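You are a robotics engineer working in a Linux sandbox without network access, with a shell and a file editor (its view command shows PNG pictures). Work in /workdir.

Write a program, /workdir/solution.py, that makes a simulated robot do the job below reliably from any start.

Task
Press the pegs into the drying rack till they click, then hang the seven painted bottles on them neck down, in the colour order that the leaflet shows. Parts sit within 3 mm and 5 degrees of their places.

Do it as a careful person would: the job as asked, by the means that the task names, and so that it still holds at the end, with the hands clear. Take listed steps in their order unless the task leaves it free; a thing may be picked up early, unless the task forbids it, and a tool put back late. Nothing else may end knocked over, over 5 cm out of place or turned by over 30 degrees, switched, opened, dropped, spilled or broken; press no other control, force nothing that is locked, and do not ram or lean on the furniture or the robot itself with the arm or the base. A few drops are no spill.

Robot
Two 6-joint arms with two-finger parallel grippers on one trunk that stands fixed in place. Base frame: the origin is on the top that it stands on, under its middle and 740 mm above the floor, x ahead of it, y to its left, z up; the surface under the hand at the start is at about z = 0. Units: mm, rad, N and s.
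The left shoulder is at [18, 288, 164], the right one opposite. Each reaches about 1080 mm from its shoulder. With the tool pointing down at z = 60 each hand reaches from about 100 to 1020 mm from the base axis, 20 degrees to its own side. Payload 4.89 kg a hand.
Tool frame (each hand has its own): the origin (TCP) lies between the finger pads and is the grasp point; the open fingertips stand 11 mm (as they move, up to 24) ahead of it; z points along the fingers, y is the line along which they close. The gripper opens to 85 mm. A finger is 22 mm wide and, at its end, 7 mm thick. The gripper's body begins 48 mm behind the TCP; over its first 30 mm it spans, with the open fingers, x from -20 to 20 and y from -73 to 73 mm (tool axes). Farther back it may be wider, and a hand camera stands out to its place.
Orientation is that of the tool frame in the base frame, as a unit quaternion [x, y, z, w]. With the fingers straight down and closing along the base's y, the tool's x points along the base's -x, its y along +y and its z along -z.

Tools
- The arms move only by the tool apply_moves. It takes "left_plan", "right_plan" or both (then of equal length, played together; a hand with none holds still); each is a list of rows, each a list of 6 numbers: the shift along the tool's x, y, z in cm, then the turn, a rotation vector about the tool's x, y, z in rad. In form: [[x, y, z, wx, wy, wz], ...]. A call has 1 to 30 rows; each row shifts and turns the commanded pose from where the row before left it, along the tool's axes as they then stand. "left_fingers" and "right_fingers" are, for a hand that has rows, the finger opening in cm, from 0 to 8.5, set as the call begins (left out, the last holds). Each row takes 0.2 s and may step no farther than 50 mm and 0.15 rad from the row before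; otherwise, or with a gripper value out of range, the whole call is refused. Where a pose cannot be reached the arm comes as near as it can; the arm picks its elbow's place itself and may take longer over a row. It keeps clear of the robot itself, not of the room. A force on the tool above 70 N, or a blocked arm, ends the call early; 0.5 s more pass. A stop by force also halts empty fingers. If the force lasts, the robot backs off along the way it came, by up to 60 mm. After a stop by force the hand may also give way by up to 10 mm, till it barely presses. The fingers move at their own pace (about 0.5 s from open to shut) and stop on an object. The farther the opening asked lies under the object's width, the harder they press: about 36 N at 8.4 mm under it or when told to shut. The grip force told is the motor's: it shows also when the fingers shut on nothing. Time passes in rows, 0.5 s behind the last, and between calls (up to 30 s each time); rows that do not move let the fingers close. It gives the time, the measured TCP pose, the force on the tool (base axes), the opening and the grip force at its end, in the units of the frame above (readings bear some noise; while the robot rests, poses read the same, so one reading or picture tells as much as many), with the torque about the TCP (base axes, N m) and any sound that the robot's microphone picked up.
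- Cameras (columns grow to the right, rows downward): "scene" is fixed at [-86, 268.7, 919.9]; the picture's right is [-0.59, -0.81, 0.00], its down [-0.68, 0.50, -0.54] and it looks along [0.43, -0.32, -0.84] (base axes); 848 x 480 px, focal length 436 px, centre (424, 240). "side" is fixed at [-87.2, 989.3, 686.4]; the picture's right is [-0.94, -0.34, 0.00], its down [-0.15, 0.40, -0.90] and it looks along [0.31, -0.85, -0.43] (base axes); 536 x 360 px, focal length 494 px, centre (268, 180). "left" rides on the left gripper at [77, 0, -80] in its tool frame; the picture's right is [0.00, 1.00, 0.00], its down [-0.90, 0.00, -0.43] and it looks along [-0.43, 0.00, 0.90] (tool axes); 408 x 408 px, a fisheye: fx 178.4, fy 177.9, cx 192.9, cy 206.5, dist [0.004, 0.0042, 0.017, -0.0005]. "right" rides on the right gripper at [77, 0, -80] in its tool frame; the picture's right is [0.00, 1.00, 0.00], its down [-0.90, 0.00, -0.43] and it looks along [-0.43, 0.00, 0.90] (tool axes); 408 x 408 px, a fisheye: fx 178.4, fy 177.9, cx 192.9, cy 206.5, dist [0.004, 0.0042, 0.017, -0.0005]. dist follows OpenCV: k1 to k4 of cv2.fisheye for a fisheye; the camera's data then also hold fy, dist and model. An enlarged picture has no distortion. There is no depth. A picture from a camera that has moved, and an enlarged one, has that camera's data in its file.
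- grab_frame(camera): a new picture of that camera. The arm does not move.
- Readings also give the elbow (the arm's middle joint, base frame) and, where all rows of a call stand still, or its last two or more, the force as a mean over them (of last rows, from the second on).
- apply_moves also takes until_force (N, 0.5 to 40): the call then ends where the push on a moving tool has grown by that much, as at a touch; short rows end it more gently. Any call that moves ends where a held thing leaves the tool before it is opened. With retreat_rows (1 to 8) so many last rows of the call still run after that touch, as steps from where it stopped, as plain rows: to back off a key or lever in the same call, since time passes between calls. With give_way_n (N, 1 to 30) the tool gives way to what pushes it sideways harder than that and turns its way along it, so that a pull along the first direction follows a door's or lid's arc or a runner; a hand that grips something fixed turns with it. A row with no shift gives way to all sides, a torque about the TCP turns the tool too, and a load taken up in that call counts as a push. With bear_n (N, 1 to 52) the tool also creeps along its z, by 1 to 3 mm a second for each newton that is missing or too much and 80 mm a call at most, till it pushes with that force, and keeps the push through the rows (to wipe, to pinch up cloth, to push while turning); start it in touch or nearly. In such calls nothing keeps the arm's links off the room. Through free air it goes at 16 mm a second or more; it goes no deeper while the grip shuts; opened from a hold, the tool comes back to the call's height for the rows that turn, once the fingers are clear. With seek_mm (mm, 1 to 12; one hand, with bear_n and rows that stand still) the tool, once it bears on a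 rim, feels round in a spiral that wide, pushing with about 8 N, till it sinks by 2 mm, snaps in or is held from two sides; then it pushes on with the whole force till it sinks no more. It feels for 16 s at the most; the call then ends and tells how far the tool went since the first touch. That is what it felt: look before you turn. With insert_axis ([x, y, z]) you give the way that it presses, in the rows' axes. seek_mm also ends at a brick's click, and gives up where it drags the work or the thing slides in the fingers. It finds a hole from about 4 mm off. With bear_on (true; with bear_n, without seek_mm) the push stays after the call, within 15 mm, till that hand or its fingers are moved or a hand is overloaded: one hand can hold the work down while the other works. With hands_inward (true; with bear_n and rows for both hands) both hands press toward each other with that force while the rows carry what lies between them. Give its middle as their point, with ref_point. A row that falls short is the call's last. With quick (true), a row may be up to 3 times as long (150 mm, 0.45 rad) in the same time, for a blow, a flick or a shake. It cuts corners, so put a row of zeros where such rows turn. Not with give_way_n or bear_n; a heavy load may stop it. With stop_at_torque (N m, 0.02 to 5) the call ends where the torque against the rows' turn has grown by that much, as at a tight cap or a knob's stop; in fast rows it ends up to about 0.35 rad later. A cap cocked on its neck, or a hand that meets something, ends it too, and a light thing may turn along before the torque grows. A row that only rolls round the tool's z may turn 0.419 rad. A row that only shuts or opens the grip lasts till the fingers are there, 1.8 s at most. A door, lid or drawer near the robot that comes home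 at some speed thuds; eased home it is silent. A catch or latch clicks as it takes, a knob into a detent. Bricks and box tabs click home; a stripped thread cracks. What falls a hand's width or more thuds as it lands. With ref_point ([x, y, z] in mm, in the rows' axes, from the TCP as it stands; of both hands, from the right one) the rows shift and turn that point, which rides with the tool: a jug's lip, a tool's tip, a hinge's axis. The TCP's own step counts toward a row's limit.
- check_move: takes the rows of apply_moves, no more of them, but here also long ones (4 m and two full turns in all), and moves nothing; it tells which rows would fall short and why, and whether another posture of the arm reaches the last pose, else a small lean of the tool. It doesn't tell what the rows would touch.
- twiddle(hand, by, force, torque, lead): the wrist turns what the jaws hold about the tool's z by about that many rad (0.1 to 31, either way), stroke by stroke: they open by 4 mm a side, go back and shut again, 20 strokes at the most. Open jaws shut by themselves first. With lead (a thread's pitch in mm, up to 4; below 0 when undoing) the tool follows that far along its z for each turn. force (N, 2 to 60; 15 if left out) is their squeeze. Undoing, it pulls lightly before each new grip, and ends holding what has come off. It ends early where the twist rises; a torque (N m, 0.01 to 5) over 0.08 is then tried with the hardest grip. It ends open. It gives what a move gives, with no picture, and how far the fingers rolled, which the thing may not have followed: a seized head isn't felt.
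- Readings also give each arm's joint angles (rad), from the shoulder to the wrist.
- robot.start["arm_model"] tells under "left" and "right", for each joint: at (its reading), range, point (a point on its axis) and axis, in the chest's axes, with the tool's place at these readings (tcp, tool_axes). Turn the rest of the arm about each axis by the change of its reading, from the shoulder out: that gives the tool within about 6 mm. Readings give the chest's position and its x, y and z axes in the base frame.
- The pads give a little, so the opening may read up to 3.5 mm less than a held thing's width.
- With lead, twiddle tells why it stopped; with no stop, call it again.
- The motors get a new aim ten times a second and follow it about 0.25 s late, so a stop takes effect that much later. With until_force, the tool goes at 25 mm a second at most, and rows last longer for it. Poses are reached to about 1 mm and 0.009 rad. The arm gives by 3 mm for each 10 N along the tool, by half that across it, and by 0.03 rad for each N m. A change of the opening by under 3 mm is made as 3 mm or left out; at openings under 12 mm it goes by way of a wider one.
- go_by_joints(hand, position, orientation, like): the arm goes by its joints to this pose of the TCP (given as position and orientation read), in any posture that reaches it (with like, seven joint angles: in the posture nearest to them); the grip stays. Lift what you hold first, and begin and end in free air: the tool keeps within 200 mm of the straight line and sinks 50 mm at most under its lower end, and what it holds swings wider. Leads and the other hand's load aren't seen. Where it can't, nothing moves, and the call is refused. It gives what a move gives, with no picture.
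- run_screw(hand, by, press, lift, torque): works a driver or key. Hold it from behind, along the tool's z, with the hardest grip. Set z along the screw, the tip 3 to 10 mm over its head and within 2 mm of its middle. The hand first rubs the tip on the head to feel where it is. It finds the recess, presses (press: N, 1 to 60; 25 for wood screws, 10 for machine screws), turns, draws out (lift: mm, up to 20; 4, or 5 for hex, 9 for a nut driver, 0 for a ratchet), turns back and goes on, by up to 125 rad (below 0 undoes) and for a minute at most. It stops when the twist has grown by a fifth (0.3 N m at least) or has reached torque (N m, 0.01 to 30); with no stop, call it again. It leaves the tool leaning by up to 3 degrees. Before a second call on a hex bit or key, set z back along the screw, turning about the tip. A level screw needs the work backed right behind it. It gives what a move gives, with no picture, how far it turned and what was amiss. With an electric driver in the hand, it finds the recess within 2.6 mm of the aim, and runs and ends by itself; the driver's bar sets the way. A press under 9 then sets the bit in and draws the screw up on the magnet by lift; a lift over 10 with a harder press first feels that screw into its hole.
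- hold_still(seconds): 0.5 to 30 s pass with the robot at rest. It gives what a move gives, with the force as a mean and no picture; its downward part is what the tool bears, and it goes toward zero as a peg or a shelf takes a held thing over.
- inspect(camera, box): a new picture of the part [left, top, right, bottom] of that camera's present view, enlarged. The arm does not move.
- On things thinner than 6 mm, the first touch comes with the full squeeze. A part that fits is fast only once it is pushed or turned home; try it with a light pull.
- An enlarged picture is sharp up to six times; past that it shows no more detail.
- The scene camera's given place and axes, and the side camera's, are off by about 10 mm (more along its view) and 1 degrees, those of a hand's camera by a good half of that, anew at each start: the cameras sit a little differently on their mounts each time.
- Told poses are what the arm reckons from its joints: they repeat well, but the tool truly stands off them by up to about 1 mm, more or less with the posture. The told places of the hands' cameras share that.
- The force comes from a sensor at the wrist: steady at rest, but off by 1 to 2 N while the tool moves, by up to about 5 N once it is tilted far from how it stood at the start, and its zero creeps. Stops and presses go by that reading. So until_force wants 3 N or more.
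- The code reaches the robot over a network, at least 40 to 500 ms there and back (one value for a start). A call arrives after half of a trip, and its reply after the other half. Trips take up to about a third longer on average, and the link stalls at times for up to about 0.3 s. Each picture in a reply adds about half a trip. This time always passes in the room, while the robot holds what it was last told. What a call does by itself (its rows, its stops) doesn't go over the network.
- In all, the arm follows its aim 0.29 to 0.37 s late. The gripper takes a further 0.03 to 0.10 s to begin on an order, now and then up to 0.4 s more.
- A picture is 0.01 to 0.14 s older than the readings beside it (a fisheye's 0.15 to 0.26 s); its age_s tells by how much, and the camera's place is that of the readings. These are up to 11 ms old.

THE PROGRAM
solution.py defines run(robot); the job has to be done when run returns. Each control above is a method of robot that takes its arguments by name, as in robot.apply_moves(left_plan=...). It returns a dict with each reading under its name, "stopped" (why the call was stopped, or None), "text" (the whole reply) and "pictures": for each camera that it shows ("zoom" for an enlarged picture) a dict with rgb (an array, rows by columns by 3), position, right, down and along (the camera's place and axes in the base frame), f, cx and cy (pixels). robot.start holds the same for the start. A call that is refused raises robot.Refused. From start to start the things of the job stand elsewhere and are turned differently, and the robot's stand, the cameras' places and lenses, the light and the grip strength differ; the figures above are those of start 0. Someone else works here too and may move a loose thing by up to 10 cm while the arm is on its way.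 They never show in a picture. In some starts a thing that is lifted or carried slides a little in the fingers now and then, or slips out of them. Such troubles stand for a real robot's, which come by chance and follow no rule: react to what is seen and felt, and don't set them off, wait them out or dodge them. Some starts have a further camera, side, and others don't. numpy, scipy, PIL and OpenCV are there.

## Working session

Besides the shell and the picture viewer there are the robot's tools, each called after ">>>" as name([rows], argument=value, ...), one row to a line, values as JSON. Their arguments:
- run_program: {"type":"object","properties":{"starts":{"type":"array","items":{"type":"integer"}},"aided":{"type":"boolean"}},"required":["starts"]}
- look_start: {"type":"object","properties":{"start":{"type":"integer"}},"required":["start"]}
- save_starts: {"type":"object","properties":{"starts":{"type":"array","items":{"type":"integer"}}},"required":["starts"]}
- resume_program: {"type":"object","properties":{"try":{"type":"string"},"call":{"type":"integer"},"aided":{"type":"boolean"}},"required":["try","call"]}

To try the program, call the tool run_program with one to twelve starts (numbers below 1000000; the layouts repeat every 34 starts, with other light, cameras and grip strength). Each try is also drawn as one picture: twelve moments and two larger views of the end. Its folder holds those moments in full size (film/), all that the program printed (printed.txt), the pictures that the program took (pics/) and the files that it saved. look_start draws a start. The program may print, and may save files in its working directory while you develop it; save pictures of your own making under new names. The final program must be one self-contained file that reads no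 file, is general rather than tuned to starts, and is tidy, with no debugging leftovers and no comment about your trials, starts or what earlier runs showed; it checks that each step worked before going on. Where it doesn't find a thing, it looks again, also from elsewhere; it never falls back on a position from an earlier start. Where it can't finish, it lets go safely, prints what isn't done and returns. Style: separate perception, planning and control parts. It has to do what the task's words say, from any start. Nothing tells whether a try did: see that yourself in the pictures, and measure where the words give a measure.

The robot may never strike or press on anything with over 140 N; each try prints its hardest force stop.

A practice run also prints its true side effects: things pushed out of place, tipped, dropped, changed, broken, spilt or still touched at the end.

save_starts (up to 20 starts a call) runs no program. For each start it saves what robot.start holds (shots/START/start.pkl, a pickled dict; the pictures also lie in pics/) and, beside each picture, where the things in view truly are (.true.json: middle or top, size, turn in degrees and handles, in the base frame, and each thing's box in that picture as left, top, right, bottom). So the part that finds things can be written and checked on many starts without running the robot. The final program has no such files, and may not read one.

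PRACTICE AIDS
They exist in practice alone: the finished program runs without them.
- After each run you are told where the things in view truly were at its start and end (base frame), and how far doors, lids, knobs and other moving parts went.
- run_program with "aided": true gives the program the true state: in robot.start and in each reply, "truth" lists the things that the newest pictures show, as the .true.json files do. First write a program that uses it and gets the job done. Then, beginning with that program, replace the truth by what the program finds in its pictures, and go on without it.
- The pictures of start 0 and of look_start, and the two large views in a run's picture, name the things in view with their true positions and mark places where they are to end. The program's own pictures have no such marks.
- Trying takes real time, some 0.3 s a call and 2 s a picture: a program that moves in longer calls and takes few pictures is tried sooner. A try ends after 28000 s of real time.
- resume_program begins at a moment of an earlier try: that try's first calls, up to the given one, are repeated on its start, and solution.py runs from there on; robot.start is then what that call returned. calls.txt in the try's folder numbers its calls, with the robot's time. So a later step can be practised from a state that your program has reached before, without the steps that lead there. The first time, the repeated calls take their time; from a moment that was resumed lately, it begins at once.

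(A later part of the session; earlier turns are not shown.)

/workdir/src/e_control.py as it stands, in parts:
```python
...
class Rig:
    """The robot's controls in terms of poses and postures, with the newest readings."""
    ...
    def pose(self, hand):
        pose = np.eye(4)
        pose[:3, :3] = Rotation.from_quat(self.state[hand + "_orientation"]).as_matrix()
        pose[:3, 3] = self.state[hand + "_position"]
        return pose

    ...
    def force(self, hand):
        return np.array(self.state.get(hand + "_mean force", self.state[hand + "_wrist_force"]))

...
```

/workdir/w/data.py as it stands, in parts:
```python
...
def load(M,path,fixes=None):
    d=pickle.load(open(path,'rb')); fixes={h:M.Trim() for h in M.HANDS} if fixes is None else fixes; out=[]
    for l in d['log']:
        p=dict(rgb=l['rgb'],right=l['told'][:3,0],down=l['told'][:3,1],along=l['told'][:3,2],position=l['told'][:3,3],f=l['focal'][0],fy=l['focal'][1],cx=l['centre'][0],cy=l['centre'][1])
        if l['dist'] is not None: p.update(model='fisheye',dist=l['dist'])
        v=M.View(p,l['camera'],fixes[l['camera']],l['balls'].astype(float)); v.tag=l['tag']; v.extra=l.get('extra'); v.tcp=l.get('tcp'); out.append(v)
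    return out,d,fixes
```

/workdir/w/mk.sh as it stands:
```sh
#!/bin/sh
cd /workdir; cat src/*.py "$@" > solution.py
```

```bash
cd /workdir; cmp solution.py w/solution_022.py && echo same; ls runs/022_start2062 runs/022_start2062/film; ls runs/022_start2062/pics | tail -6; for s in 2062 2065; do echo == $s; grep -n -i -E "stop|force" runs/022_start$s/calls.txt | head; done; head -5 runs/022_start2062/calls.txt; cat runs/022_start2062/pics/$(ls runs/022_start2062/pics | grep json | tail -1) | head -c 600
```

```text
same
runs/022_start2062:
calls.txt
film
film.png
pics
printed.txt
solution.py

runs/022_start2062/film:
00_0s.png
01_31s.png
02_80s.png
03_134s.png
04_191s.png
05_340s.png
06_497s.png
07_767s.png
08_899s.png
09_1051s.png
10_1296s.png
11_1444s.png
774_zoom.json
774_zoom.png
778_zoom.json
778_zoom.png
781_zoom.json
781_zoom.png
== 2062
== 2065
1 0.2 s check_move
2 3.1 s apply_moves
3 3.5 s inspect
4 4.0 s inspect
5 4.5 s inspect
{"position": [274.9, 258.8, 414.8], "right": [0.8804, -0.4523, 0.1426], "down": [-0.4643, -0.7604, 0.4541], "along": [-0.097, -0.4659, -0.8795], "f": 407.0, "cx": 211.0, "cy": 276.9, "age_s": 0.201}
```

```bash
cd /workdir; python - <<'E'
import cv2,glob,numpy as np
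ims=[]
for s in range(2062,2074):
    im=cv2.imread(f'runs/022_start{s}/film.png'); h=im.shape[0]
    a=im[600:,:]; a=cv2.resize(a,(1280,400)); cv2.putText(a,str(s),(5,18),0,0.7,(0,255,255),2)
    f=sorted(glob.glob(f'runs/022_start{s}/pics/*_zoom.png'),key=lambda p:int(p.split('/')[-1].split('_')[0]))[-1]
    z=cv2.imread(f); k=330/max(z.shape[:2]); z=cv2.resize(z,None,fx=k,fy=k); z=cv2.copyMakeBorder(z,0,330-z.shape[0],0,330-z.shape[1],0)
    # turn so that the base's +x points up
    import json; j=json.load(open(f[:-3]+'json')); ang=np.degrees(np.arctan2(j['down'][0],j['right'][0]))
    z=cv2.warpAffine(z,cv2.getRotationMatrix2D((165,165),ang+90,1.0),(330,330)); cv2.putText(z,str(s),(5,18),0,0.7,(0,255,255),2); ims.append(z)
cv2.imwrite('w/b.png',np.vstack([np.hstack(ims[i:i+4]) for i in (0,4,8)]))
E
```

```text
(no output)
```

View /workdir/w/b.png

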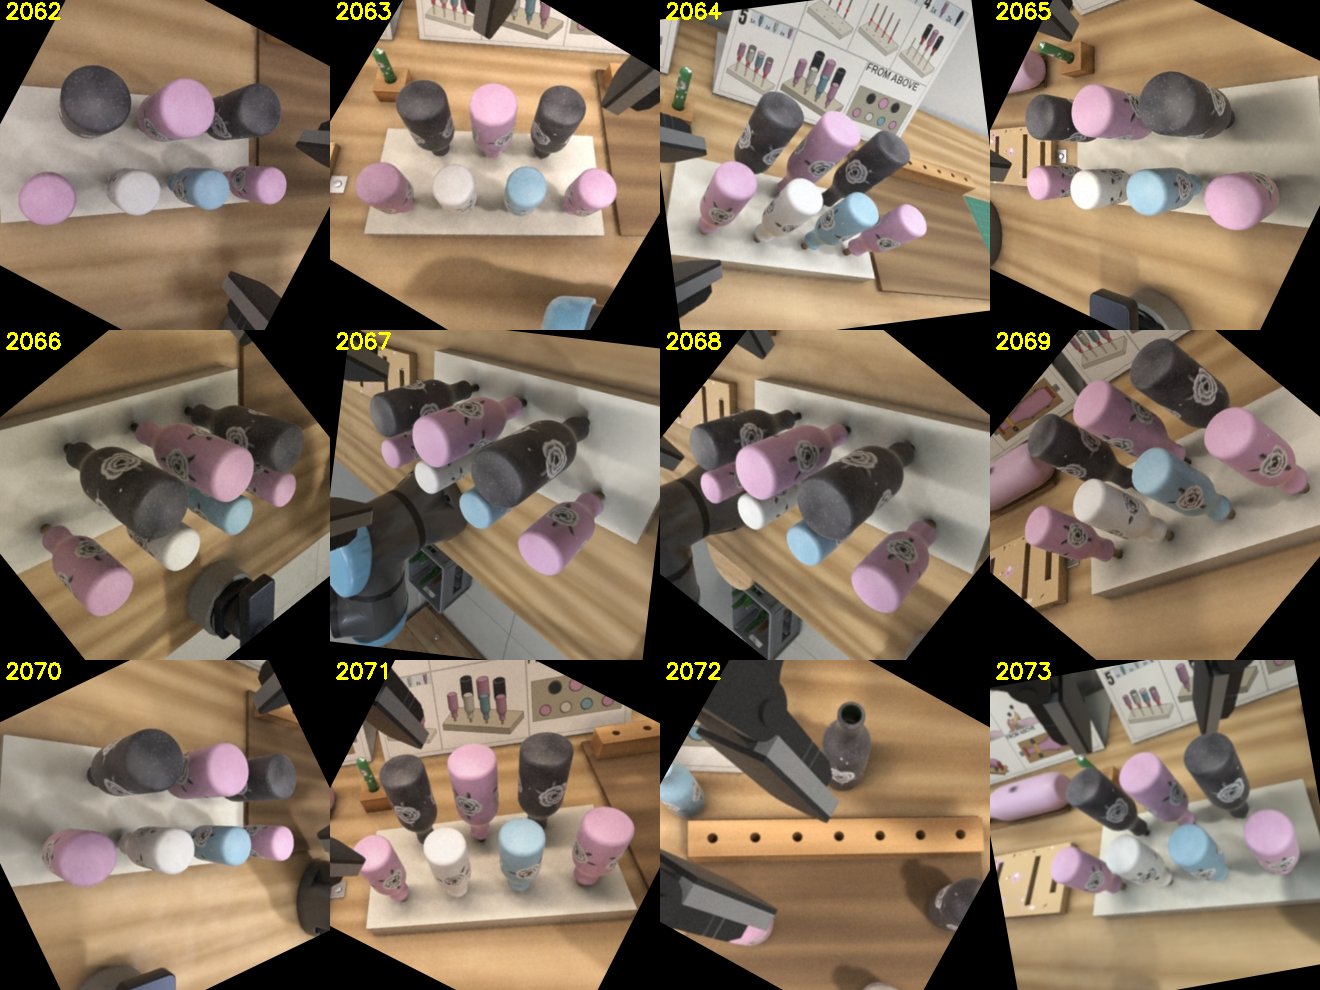

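View /workdir/runs/022_start2072/film.png

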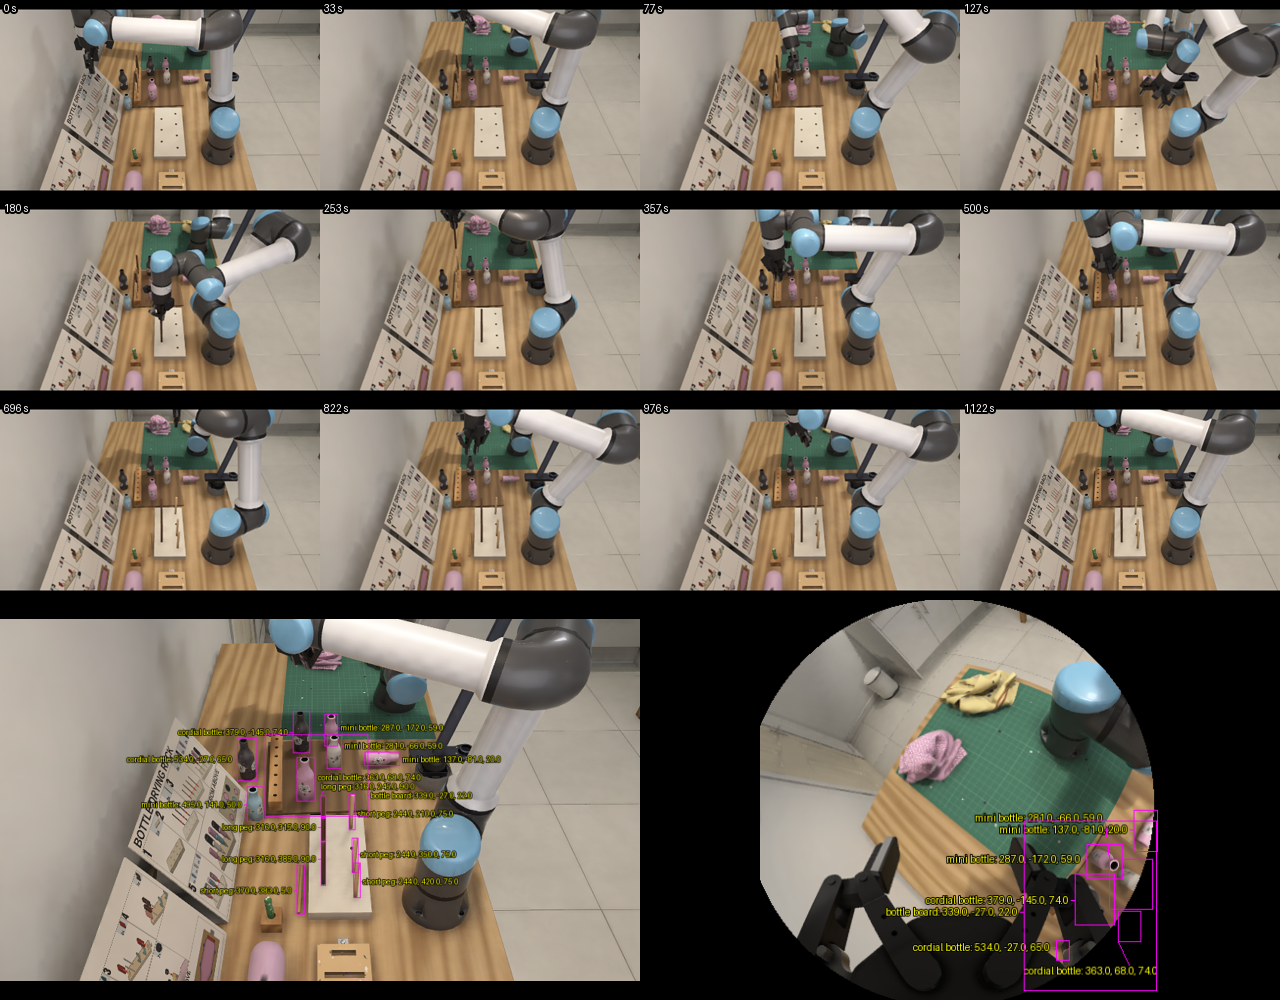

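```bash
cd /workdir; cat > w/stops.py <<'E'


_pl = Rig.play
def play(s, hand, poses, gap=None, **o):
    r = _pl(s, hand, poses, gap, **o)
    if r and 'as much as was asked' not in r:
        print(round(s.state['time']), 'STOP', o, s.pose(hand)[:3, 3], s.force(hand), s.state['text'][:500].replace('\n', ' '))
    return r
Rig.play = play
E
w/mk.sh w/stops.py w/dev.py; python -c "import solution"
```

```text
(no output)
```

>>> run_program(starts=[2072,2062,2065,2064], aided=true)

```text
start 2072: the program ran to its end; ended at 1044 s after 478 calls; force stops 0; side effects: none; picture: runs/023_start2072/film.png
truly, at the start (base frame, mm): mini bottle middle [137.0, -81.0, 20.0], turned -88.0 degrees; mini bottle middle [282.0, -65.0, 59.0], turned 85.0 degrees; mini bottle middle [495.0, 141.0, 50.0], turned 0.0 degrees; mini bottle middle [288.0, -171.0, 59.0], turned 7.0 degrees; cordial bottle middle [534.0, -27.0, 65.0], turned 19.0 degrees; cordial bottle middle [364.0, 69.0, 74.0], turned -67.0 degrees; cordial bottle middle [380.0, -145.0, 74.0], turned 30.0 degrees; short peg middle [446.0, 104.0, 80.0], turned -88.0 degrees; short peg middle [449.0, 20.0, 80.0], turned -88.0 degrees; short peg middle [451.0, -22.0, 80.0], turned -88.0 degrees; short peg middle [455.0, -148.0, 80.0], turned -88.0 degrees; long peg middle [447.0, 62.0, 95.0], turned -88.0 degrees; long peg middle [452.0, -64.0, 95.0], turned -88.0 degrees; long peg middle [454.0, -106.0, 95.0], turned -88.0 degrees; drying rack leaflet middle [624.0, 265.0, 133.0], turned -90.0 degrees; fingertip dauber middle [432.0, 475.0, 50.0], turned -90.0 degrees
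truly, at the end (base frame, mm): mini bottle middle [245.0, 421.0, 98.0], turned -16.0 degrees; mini bottle middle [244.0, 350.0, 98.0], turned -161.0 degrees; mini bottle middle [244.0, 280.0, 98.0], turned -121.0 degrees; mini bottle middle [244.0, 210.0, 98.0], turned -156.0 degrees; cordial bottle middle [317.0, 386.0, 113.0], turned -139.0 degrees; cordial bottle middle [317.0, 316.0, 113.0], turned -69.0 degrees; cordial bottle middle [316.0, 245.0, 113.0], turned 150.0 degrees; short peg middle [244.0, 210.0, 75.0], turned -81.0 degrees; short peg middle [244.0, 420.0, 75.0], turned -176.0 degrees; short peg middle [244.0, 350.0, 75.0], turned -179.0 degrees; short peg middle [244.0, 280.0, 75.0], turned -43.0 degrees; long peg middle [316.0, 315.0, 90.0], turned -57.0 degrees; long peg middle [316.0, 385.0, 90.0], turned -28.0 degrees; long peg middle [316.0, 245.0, 90.0], turned -67.0 degrees
All pegs are pressed home and all bottles hang.
END 1043

start 2062: the program ran to its end; ended at 1021 s after 483 calls; force stops 0; side effects: none; picture: runs/023_start2062/film.png
truly, at the start (base frame, mm): mini bottle middle [426.0, 58.0, 20.0], turned -3.0 degrees; mini bottle middle [292.0, -401.0, 19.0], turned 0.0 degrees; mini bottle middle [217.0, -59.0, 59.0], turned -5.0 degrees; mini bottle middle [292.0, -193.0, 59.0], turned 27.0 degrees; cordial bottle middle [373.0, -287.0, 74.0], turned 89.0 degrees; cordial bottle middle [330.0, -103.0, 74.0], turned -2.0 degrees; cordial bottle middle [415.0, -391.0, 65.0], turned -140.0 degrees; short peg middle [460.0, -49.0, 80.0], turned -90.0 degrees; short peg middle [460.0, -133.0, 80.0], turned -90.0 degrees; short peg middle [460.0, -175.0, 80.0], turned -90.0 degrees; short peg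 middle [460.0, -301.0, 80.0], turned -90.0 degrees; long peg middle [460.0, -91.0, 95.0], turned -90.0 degrees; long peg middle [460.0, -217.0, 95.0], turned -90.0 degrees; long peg middle [460.0, -259.0, 95.0], turned -90.0 degrees; drying rack leaflet middle [608.0, 105.0, 133.0], turned -89.0 degrees; bottle board middle [350.0, -175.0, 22.0], turned -90.0 degrees
truly, at the end (base frame, mm): mini bottle middle [244.0, 270.0, 98.0], turned 6.0 degrees; mini bottle middle [243.0, 199.0, 98.0], turned -150.0 degrees; mini bottle middle [246.0, 129.0, 98.0], turned -115.0 degrees; mini bottle middle [244.0, 60.0, 98.0], turned 107.0 degrees; cordial bottle middle [316.0, 235.0, 113.0], turned 106.0 degrees; cordial bottle middle [315.0, 165.0, 113.0], turned -177.0 degrees; cordial bottle middle [316.0, 94.0, 113.0], turned -85.0 degrees; short peg middle [244.0, 200.0, 75.0], turned -61.0 degrees; short peg middle [244.0, 130.0, 75.0], turned -46.0 degrees; short peg middle [244.0, 60.0, 75.0], turned -46.0 degrees; short peg middle [244.0, 270.0, 75.0], turned -16.0 degrees; long peg middle [316.0, 235.0, 90.0], turned -61.0 degrees; long peg middle [316.0, 165.0, 90.0], turned -47.0 degrees; long peg middle [316.0, 95.0, 90.0], turned -45.0 degrees
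All pegs are pressed home and all bottles hang.
END 1020

start 2065: the program ran to its end; ended at 1155 s after 533 calls; force stops 0; side effects: none; picture: runs/023_start2065/film.png
truly, at the start (base frame, mm): mini bottle middle [224.0, -424.0, 59.0], turned 147.0 degrees; mini bottle middle [233.0, -502.0, 59.0], turned 4.0 degrees; mini bottle middle [91.0, -206.0, 20.0], turned 89.0 degrees; mini bottle middle [200.0, -334.0, 59.0], turned -90.0 degrees; cordial bottle middle [354.0, -455.0, 74.0], turned -96.0 degrees; cordial bottle middle [222.0, -231.0, 74.0], turned 109.0 degrees; cordial bottle middle [487.0, -388.0, 65.0], turned 144.0 degrees; short peg middle [410.0, -249.0, 80.0], turned -90.0 degrees; short peg middle [410.0, -333.0, 80.0], turned -90.0 degrees; short peg middle [410.0, -375.0, 80.0], turned -90.0 degrees; short peg middle [410.0, -501.0, 80.0], turned -90.0 degrees; long peg middle [410.0, -291.0, 95.0], turned -90.0 degrees; long peg middle [410.0, -417.0, 95.0], turned -90.0 degrees; long peg middle [410.0, -459.0, 95.0], turned -90.0 degrees; drying rack leaflet middle [557.0, -82.0, 133.0], turned -90.0 degrees; fingertip dauber middle [381.0, 125.0, 50.0], turned -90.0 degrees
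truly, at the end (base frame, mm): mini bottle middle [194.0, -140.0, 98.0], turned 108.0 degrees; mini bottle middle [193.0, -1.0, 98.0], turned -125.0 degrees; mini bottle middle [195.0, -70.0, 98.0], turned -173.0 degrees; mini bottle middle [194.0, 70.0, 98.0], turned -124.0 degrees; cordial bottle middle [267.0, -105.0, 113.0], turned -159.0 degrees; cordial bottle middle [267.0, -34.0, 113.0], turned 81.0 degrees; cordial bottle middle [266.0, 35.0, 113.0], turned -15.0 degrees; short peg middle [194.0, 70.0, 75.0], turned -29.0 degrees; short peg middle [194.0, 0.0, 75.0], turned -29.0 degrees; short peg middle [194.0, -70.0, 75.0], turned -29.0 degrees; short peg middle [194.0, -140.0, 75.0], turned 174.0 degrees; long peg middle [266.0, 35.0, 90.0], turned -48.0 degrees; long peg middle [266.0, -35.0, 90.0], turned -29.0 degrees; long peg middle [266.0, -105.0, 90.0], turned -44.0 degrees; drying rack middle [230.0, -35.0, 14.0], turned -90.0 degrees; drying rack leaflet middle [557.0, -82.0, 133.0], turned -90.0 degrees
Trying again: the long peg does not go into its hole.
All pegs are pressed home and all bottles hang.
END 1154

start 2064: the program ran to its end; ended at 643 s after 316 calls; force stops 0; side effects: dry bottle2 is still touched; picture: runs/023_start2064/film.png
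truly, at the start (base frame, mm): mini bottle middle [227.0, -595.0, 59.0], turned -163.0 degrees; mini bottle middle [222.0, -674.0, 59.0], turned -163.0 degrees; mini bottle middle [262.0, -389.0, 59.0], turned 34.0 degrees; mini bottle middle [274.0, -473.0, 59.0], turned 156.0 degrees; cordial bottle middle [368.0, -645.0, 74.0], turned -76.0 degrees; cordial bottle middle [347.0, -386.0, 74.0], turned -111.0 degrees; cordial bottle middle [395.0, -558.0, 74.0], turned -38.0 degrees; short peg middle [460.0, -399.0, 80.0], turned -90.0 degrees; short peg middle [460.0, -483.0, 80.0], turned -90.0 degrees; short peg middle [460.0, -525.0, 80.0], turned -90.0 degrees; short peg middle [460.0, -651.0, 80.0], turned -90.0 degrees; long peg middle [460.0, -441.0, 95.0], turned -90.0 degrees; long peg middle [460.0, -567.0, 95.0], turned -90.0 degrees; long peg middle [460.0, -609.0, 95.0], turned -90.0 degrees; fingertip dauber middle [432.0, -25.0, 50.0], turned -90.0 degrees; bottle board middle [350.0, -525.0, 22.0], turned -90.0 degrees
truly, at the end (base frame, mm): mini bottle middle [222.0, -595.0, 59.0], turned -163.0 degrees; mini bottle middle [218.0, -674.0, 59.0], turned -162.0 degrees; mini bottle middle [300.0, -240.0, 401.0], turned -140.0 degrees; mini bottle middle [244.0, -81.0, 98.0], turned 84.0 degrees; cordial bottle middle [364.0, -644.0, 74.0], turned -75.0 degrees; cordial bottle middle [340.0, -385.0, 74.0], turned -110.0 degrees; cordial bottle middle [390.0, -557.0, 74.0], turned -38.0 degrees; short peg middle [244.0, -80.0, 75.0], turned -31.0 degrees; short peg middle [244.0, -150.0, 75.0], turned -32.0 degrees; short peg middle [244.0, -220.0, 75.0], turned -45.0 degrees; short peg middle [244.0, -290.0, 75.0], turned -45.0 degrees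; long peg middle [316.0, -185.0, 90.0], turned -44.0 degrees; long peg middle [316.0, -255.0, 90.0], turned -48.0 degrees; long peg middle [316.0, -115.0, 90.0], turned -17.0 degrees; drying rack middle [280.0, -185.0, 14.0], turned -90.0 degrees; drying rack leaflet middle [616.0, -287.0, 133.0], turned -89.0 degrees
ot for the blue mini bottle.
Setback: there is no clear spot for the blue mini bottle.
Setback: there is no clear spot for the blue mini bottle.
Setback: there is no clear spot for the blue mini bottle.
Setback: there is no clear spot for the blue mini bottle.
Setback: there is no clear spot for the blue mini bottle.
Setback: there is no clear spot for the blue mini bottle.
Setback: there is no clear spot for the blue mini bottle.
Setback: there is no clear spot for the blue mini bottle.
Setback: there is no clear spot for the blue mini bottle.
Setback: there is no clear spot for the blue mini bottle.
Stopping: there were too many setbacks in a row.
The hands are not clear: there is no clear spot for the blue mini bottle.
Not done: the cordial bottle for place 1 is not hung; the cordial bottle for place 2 is not hung; the cordial bottle for place 3 is not hung; the mini bottle fo
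END 519
```

```bash
cd /workdir; cp w/solution_022.py solution.py; grep -h STOP runs/023_*/out.txt | cut -c1-700
```

```text
(no output)
```

```bash
cd /workdir; awk '/next_errand.*bottle/{f=1} f' runs/023_start2064/out.txt | uniq -c | cut -c1-200 | head -50; grep -B8 -A14 "Trying" runs/023_start2065/out.txt | cut -c1-140; grep -h " press " runs/023_*/out.txt | cut -c1-70 | awk '{print $NF}' | tr '\n' ' '
```

```text
      1 406 next_errand ==== 3 pink mini bottle [ 272. -473.   59.] right 91 [ 0.3  0.  -1. ] > left [0. 0. 1.]
      1 412 confirm c0.86/1.0 [-5.   1.   0.5] err [-0.6  0.6  0.5] tilt 0.2/0
      1 438 fit_load 2 c0.48/1.8 foot [0.1 0.9 0.5] end [0.1 0.9 0.5] err [-0.9 -0.2 -0.5] tilt 120.3/120
      1 456 fit_load 1 c0.70/1.0 foot [-2.9 -0.4 -1.1] end [-3.4 -0.5 -1.1] err [1.5 0.9 0.4] tilt 179.2/180
      1 456 sight_place (None,) c0.83/1.0 [-1.1 -0.6  0. ]
      1 458 fit_load 1 c0.76/1.0 foot [-0.4 -0.3  0.3] end [-0.1 -0.2  0.3] err [ 2.1  0.5 -0.3] tilt 179.5/179
      1 458 sight_place (None,) c0.81/1.0 [-0.9 -0.5 -0. ]
      1 466 feel short [-0.7  0.6  8.4] F [-0.5  0.5  0.5] rot [-4.8  2.5 -0. ]
      1 470 next_errand ==== 5 blue mini bottle [ 260. -388.   59.] right 91 [ 0.3  0.  -1. ] > left [0. 0. 1.]
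      1 480 confirm c0.84/1.0 [-5.  -0.1  0.5] err [-1.2  0.5  0.6] tilt 0.1/0
      1 507 fit_load 2 c0.60/1.7 foot [-1.3  0.5  1.2] end [-1.3  0.5  1.2] err [-0.9 -0.   0.3] tilt 132.8/133
      1 Trying again: there is no free way for the left arm.
      4 519 would_reach NO left [1.09, 0.48, 1.52, 2.0, 1.57, -1.01]
      4 Trying again: there is no free way for the left arm.
      4 519 would_reach NO left [1.09, 0.48, 1.52, 2.0, 1.57, -1.79]
      4 Trying again: there is no free way for the left arm.
      4 519 would_reach NO left [1.09, 0.48, 1.52, 2.0, 1.57, -0.75]
      3 Trying again: there is no free way for the left arm.
      1 Setback: the blue mini bottle does not get to its place.
     21 Setback: there is no clear spot for the blue mini bottle.
      1 Stopping: there were too many setbacks in a row.
      1 The hands are not clear: there is no clear spot for the blue mini bottle.
      1 Not done: the cordial bottle for place 1 is not hung; the cordial bottle for place 2 is not hung; the cordial bottle for place 3 is not hung; the mini bottle for place 5 is not hung; the mini 
      1 END 519
302 feel short [-0.5  0.4 19.3] F [-0.3  0.1  0.9] rot [ 3.3 -6.2  2. ]
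305 weigh 0.4
308 feel short [ 1.  -0.3 18.9] F [ 0.9 -0.2  0.9] rot [-2.2 -1.5 -7.9]
312 weigh 0.8
315 feel short [-0.6  0.1 19.1] F [ 0.6 -0.7  1. ] rot [-4.1 -1.2  2. ]
319 weigh 0.4
322 feel short [ 0.6 -0.4 18.8] F [ 0.6 -0.2  1.3] rot [2.9 5.9 0. ]
326 weigh 0.2
Trying again: the long peg does not go into its hole.
351 rack_move c0.96/2.8 [230.4 -35.3  29. ] by [-0.1 -0.8  0.7]
364 fit_load 1 c0.81/0.8 foot [-1.2 -0.2  0.2] end [-0.2 -0.1  0.2] err [ 0.3  1.5 -0.6] tilt 0.4/1
364 sight_place (None,) c0.83/1.0 [-0.5 -1.7 -0. ]
369 weigh 0.0
372 feel short [-0.1 -0.   3.9] F [0.2 0.2 0.8] rot [-0.6  6.   0. ]
382 feel short [ 0.1  0.5 10.6] F [0.3 0.2 0.8] rot [0.5 1.9 0. ]
385 press True z 171.7 F [ 0.8  0.1 34.7]
387 next_errand ==== 3 short peg [ 410. -248.   80.] right 113 [ 0.  0. -1.] > right [ 0.  0. -1.]
393 confirm c0.80/1.0 [ 0.7  0.6 -0.2] err [ 0.8  0.9 -0.7] tilt 0.1/0
417 fit_load 1 c0.79/0.9 foot [ 0.2 -0.9 -0.4] end [-0.3 -0.6 -0.4] err [-0.5  0.5 -0.8] tilt 0.3/0
417 sight_place (None,) c0.69/1.0 [-0.3 -1.5  0. ]
422 weigh -0.2
426 feel short [0.3 0.2 3.6] F [ 0.6 -0.1  0.1] rot [-1.8  0.8  0. ]
436 feel short [-0.1  0.4  9.7] F [0.3 0.3 1.2] rot [ 4. -8.  0.]
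33.6] 33.9] 34.3] 34.1] 34.7] 35.1] 33.7] 35.3] 35.6] 35.8] 35.5] 35.4] 35.5] 35.8] 35.4] 35.5] 34.7] 34.6] 35.5] 35.5] 35.7] 35.2] ] 35.5] 35.4] 36.1] 35.6] 33.7] 
```

View /workdir/runs/023_start2064/film.png

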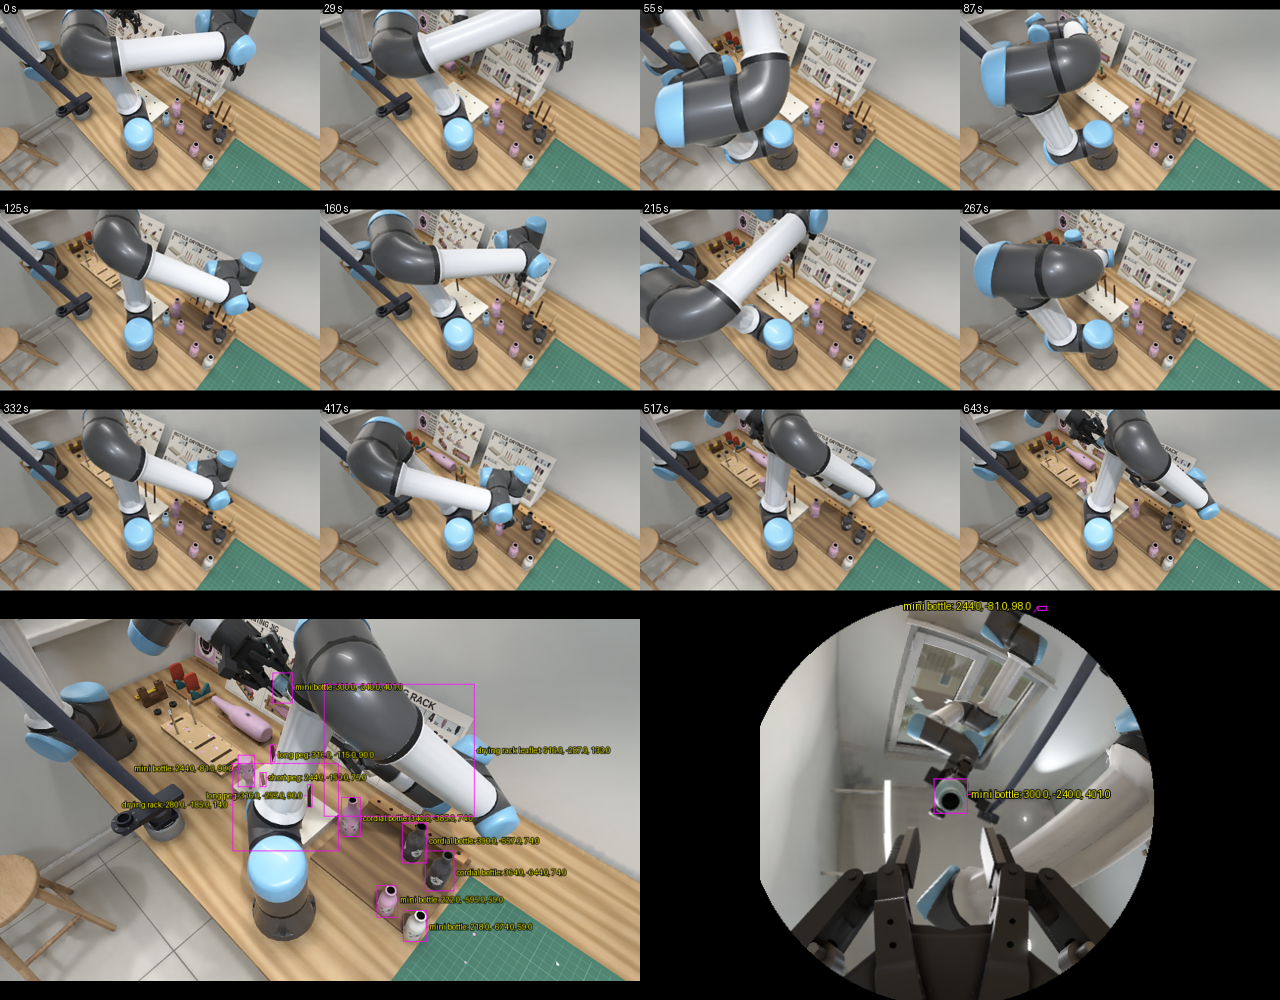

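```bash
cd /workdir; diff solution.py w/solution_022.py && echo same; wc -l src/*; tail -40 runs/023_start2064/out.txt | cut -c1-220
```

```text
same
    86 src/a_head.py
   156 src/b_parts.py
   115 src/c1_view.py
    87 src/c2_rack.py
   198 src/c3_outline.py
   317 src/c4_find.py
   342 src/d1_plan.py
   244 src/d2_grips.py
    42 src/d3_choice.py
   197 src/e_control.py
   126 src/f_mover.py
   229 src/g_scout.py
   213 src/h_handler.py
   161 src/j_job.py
  2513 total
519 would_reach NO left [1.09, 0.48, 1.52, 2.0, 1.57, -1.79]
519 would_reach NO left [1.09, 0.48, 1.52, 2.0, 1.57, -1.79]
519 would_reach NO left [1.09, 0.48, 1.52, 2.0, 1.57, -1.79]
Trying again: there is no free way for the left arm.
Trying again: there is no free way for the left arm.
Trying again: there is no free way for the left arm.
Trying again: there is no free way for the left arm.
519 would_reach NO left [1.09, 0.48, 1.52, 2.0, 1.57, -0.75]
519 would_reach NO left [1.09, 0.48, 1.52, 2.0, 1.57, -0.75]
519 would_reach NO left [1.09, 0.48, 1.52, 2.0, 1.57, -0.75]
519 would_reach NO left [1.09, 0.48, 1.52, 2.0, 1.57, -0.75]
Trying again: there is no free way for the left arm.
Trying again: there is no free way for the left arm.
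Trying again: there is no free way for the left arm.
Setback: the blue mini bottle does not get to its place.
Setback: there is no clear spot for the blue mini bottle.
Setback: there is no clear spot for the blue mini bottle.
Setback: there is no clear spot for the blue mini bottle.
Setback: there is no clear spot for the blue mini bottle.
Setback: there is no clear spot for the blue mini bottle.
Setback: there is no clear spot for the blue mini bottle.
Setback: there is no clear spot for the blue mini bottle.
Setback: there is no clear spot for the blue mini bottle.
Setback: there is no clear spot for the blue mini bottle.
Setback: there is no clear spot for the blue mini bottle.
Setback: there is no clear spot for the blue mini bottle.
Setback: there is no clear spot for the blue mini bottle.
Setback: there is no clear spot for the blue mini bottle.
Setback: there is no clear spot for the blue mini bottle.
Setback: there is no clear spot for the blue mini bottle.
Setback: there is no clear spot for the blue mini bottle.
Setback: there is no clear spot for the blue mini bottle.
Setback: there is no clear spot for the blue mini bottle.
Setback: there is no clear spot for the blue mini bottle.
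Setback: there is no clear spot for the blue mini bottle.
Setback: there is no clear spot for the blue mini bottle.
Stopping: there were too many setbacks in a row.
The hands are not clear: there is no clear spot for the blue mini bottle.
Not done: the cordial bottle for place 1 is not hung; the cordial bottle for place 2 is not hung; the cordial bottle for place 3 is not hung; the mini bottle for place 5 is not hung; the mini bottle for place 6 is not hu
END 519
```

```bash
cd /workdir; cat src/f_mover.py
```

```text
class Mover:
    """Takes the arms through the room, one at a time; the other one makes way where it has to."""

    def __init__(self, rig, bench):
        self.rig, self.bench = rig, bench

    def room(self, hand=None):
        """The room as it is known now; for a hand, with the other arm where it stands."""
        return Room(self.bench.parts, self.bench.obstacles(), hand and self.rig.balls(other_hand(hand)))

    def limit_pans(self):
        """Keep the shoulders off the parts that stand near them."""
        for hand, arm in self.rig.arms.items():
            arm.pans = free_pans(self.rig.bulk(hand), self.rig.joints(hand), self.bench.parts)

    def guard_shoulders(self):
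        """While it is not known where the parts are, keep the shoulders from swinging any farther over the table."""
        for hand, arm in self.rig.arms.items():
            arm.pans = (max(min(self.rig.joints(hand)[0], 0) - 0.02, arm.pans[0]), arm.pans[1])

    def check(self, stopped=None):
        for holder, load in self.rig.load.items():
            if load is not None and self.rig.gap(holder) < 4:
                self.rig.load[holder] = None
                raise Dropped(f"the {load} has left the {holder} hand")
        if stopped:
            raise Moved(f"a move was stopped: {stopped}")

    def travel(self, hand, goal, later=(), gap=None):
        """Go to a posture if there is a free way to it and on through the later ones, and tell whether there was."""
        rig = self.rig
        for caution in (0, 25):
            way = find_way(rig.bulk(hand, gap), rig.joints(hand), goal, replace(self.room(hand), caution=caution))
            if way is None:
                return False
            if rig.would_reach(hand, np.array([*way, *later])):
                break
        else:
            return False
        self.check(rig.follow(hand, way, gap, pace=1.0 if rig.load[hand] is None else 0.8))
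        miss = step_between(rig.pose(hand), rig.arms[hand].pose(goal))
        if norm(miss[:3]) > 8 or norm(miss[3:]) > 0.04:
            rig.arms[hand].failed.append(goal)
            raise Blocked(f"the {hand} arm fell short of its goal")
        return True

    def make_way(self, hand, balls, anyway):
        """Park an arm if it stands in the way of these balls."""
        rig, bulk = self.rig, self.rig.bulk(hand)
        if bulk.gap_to(rig.joints(hand), balls) > 55 and not anyway:
            return
        places = parking_postures(np.clip(rig.joints(hand)[5], -2, 2))
        places = places[slack(bulk, places, self.room(hand), PASSING) >= 0]
        worth = np.interp([bulk.gap_to(q, balls) for q in places], (-200, 45, 120), (-10000, 0, 700))
        for q in places[np.argsort(travel(rig.joints(hand), places) - worth)]:
            if travel(rig.joints(hand), q) < 10 or self.travel(hand, q):
                return

    def go(self, hand, goal, later=(), gap=None, load=None):
        """Go to a posture. The other arm also makes way for the later postures, in which the hand may get that load."""
        rig, other = self.rig, other_hand(hand)
        bulk = Bulk(rig.arms[hand], rig.bulk(hand, gap).gap, load or rig.load[hand])
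        passed = np.concatenate([rig.bulk(hand).balls(q) for q in np.linspace(rig.joints(hand), goal, 6)[2:]])
        working = np.concatenate([bulk.balls(q) for q in (goal, *later)])
        for anyway in (False, True):
            self.make_way(other, np.r_[passed, working], anyway)
            if rig.bulk(other).gap_to(rig.joints(other), working) > 10 and self.travel(hand, goal, later, gap):
                return
        rig.arms[hand].failed.append(goal)
        raise Blocked(f"there is no free way for the {hand} arm")

    def rise(self, hand, height):
        """Lift the hand straight up to that height, or as near to it as the arm reaches."""
        rig = self.rig
        start = rig.aim[hand]
        poses = [shifted(start, up * Z) for up in np.linspace(height - start[2, 3], 0, 8, endpoint=False) if up > 0]
        for pose in poses:
            if rig.arms[hand].ease(rig.arms[hand].joints(pose)) >= 0:
                return self.check(rig.slide(hand, pose, 200, rest=0))

    def unfold(self, hand):
        """Bring an arm that stands in a posture of another kind into the elbow-up one."""
        rig = self.rig
        for goal in parking_postures(0.0)[[7, 9, 11]]:
            if rig.arms[hand].ease(rig.joints(hand)) >= 0:
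                return
            way = find_way(rig.bulk(hand), rig.joints(hand), goal, self.room(hand), singular_too=True) or []
            try:
                for a, b in zip(way, way[1:]):
                    for q in np.linspace(a, b, int(travel(a, b) / 350) + 2)[1:]:
                        rig.swing(hand, q)
            except rig.robot.Refused:
                continue

    def sights(self, hands, target, distances, leans, merit, room):
        """Yields hands and free postures whose camera has the target in sight, by the merit of the sight less the way
        there. The merit is a function of the tool poses and the lines of sight."""
        rig, options = self.rig, []
        for hand in hands:
            poses, lines = sight_poses(rig.mount(hand), target, distances, leans)
            q = rig.arms[hand].joints(poses)
            worth = merit(poses, lines) - travel(rig.joints(hand), q) + 400 * np.minimum(rig.arms[hand].ease(q), 0.25)
            options += [(worth[i], hand, q[i]) for i in np.flatnonzero((rig.arms[hand].ease(q) >= 0) & np.isfinite(worth))]
        bulks = {hand: rig.bulk(hand) for hand in hands}
        other = np.zeros((0, 5)) if room.other is None else room.other[room.other[:, 4] != LOAD]
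        for _, hand, q in sorted(options, key=lambda option: -option[0]):
            balls, eye = bulks[hand].balls(q), (rig.arms[hand].pose(q) @ rig.mount(hand))[:3, 3]
            if slack(bulks[hand], q, room, PASSING)[0] >= 0 and not hidden(eye, target, np.r_[balls[balls[:, 4] < BODY], other]):
                yield hand, q

    def look_from(self, hands, target, distances, leans, merit):
        """Aim the camera of one of these hands at the target. Returns the hand, or None."""
        for hand, q in itertools.islice(self.sights(hands, target, distances, leans, merit, self.room()), 3):
            try:
                self.go(hand, q)
                return hand
            except Blocked:
                continue
        return None

    def look_past(self, hand, target, distances, leans, merit):
        """Aim a hand's camera at the target while the other arm stays where it is. Returns the hand, or None."""
        sights = self.sights([hand], target, distances, leans, merit, replace(self.room(hand), caution=20))
        return hand if any(self.travel(hand, q) for _, q in itertools.islice(sights, 3)) else None
```

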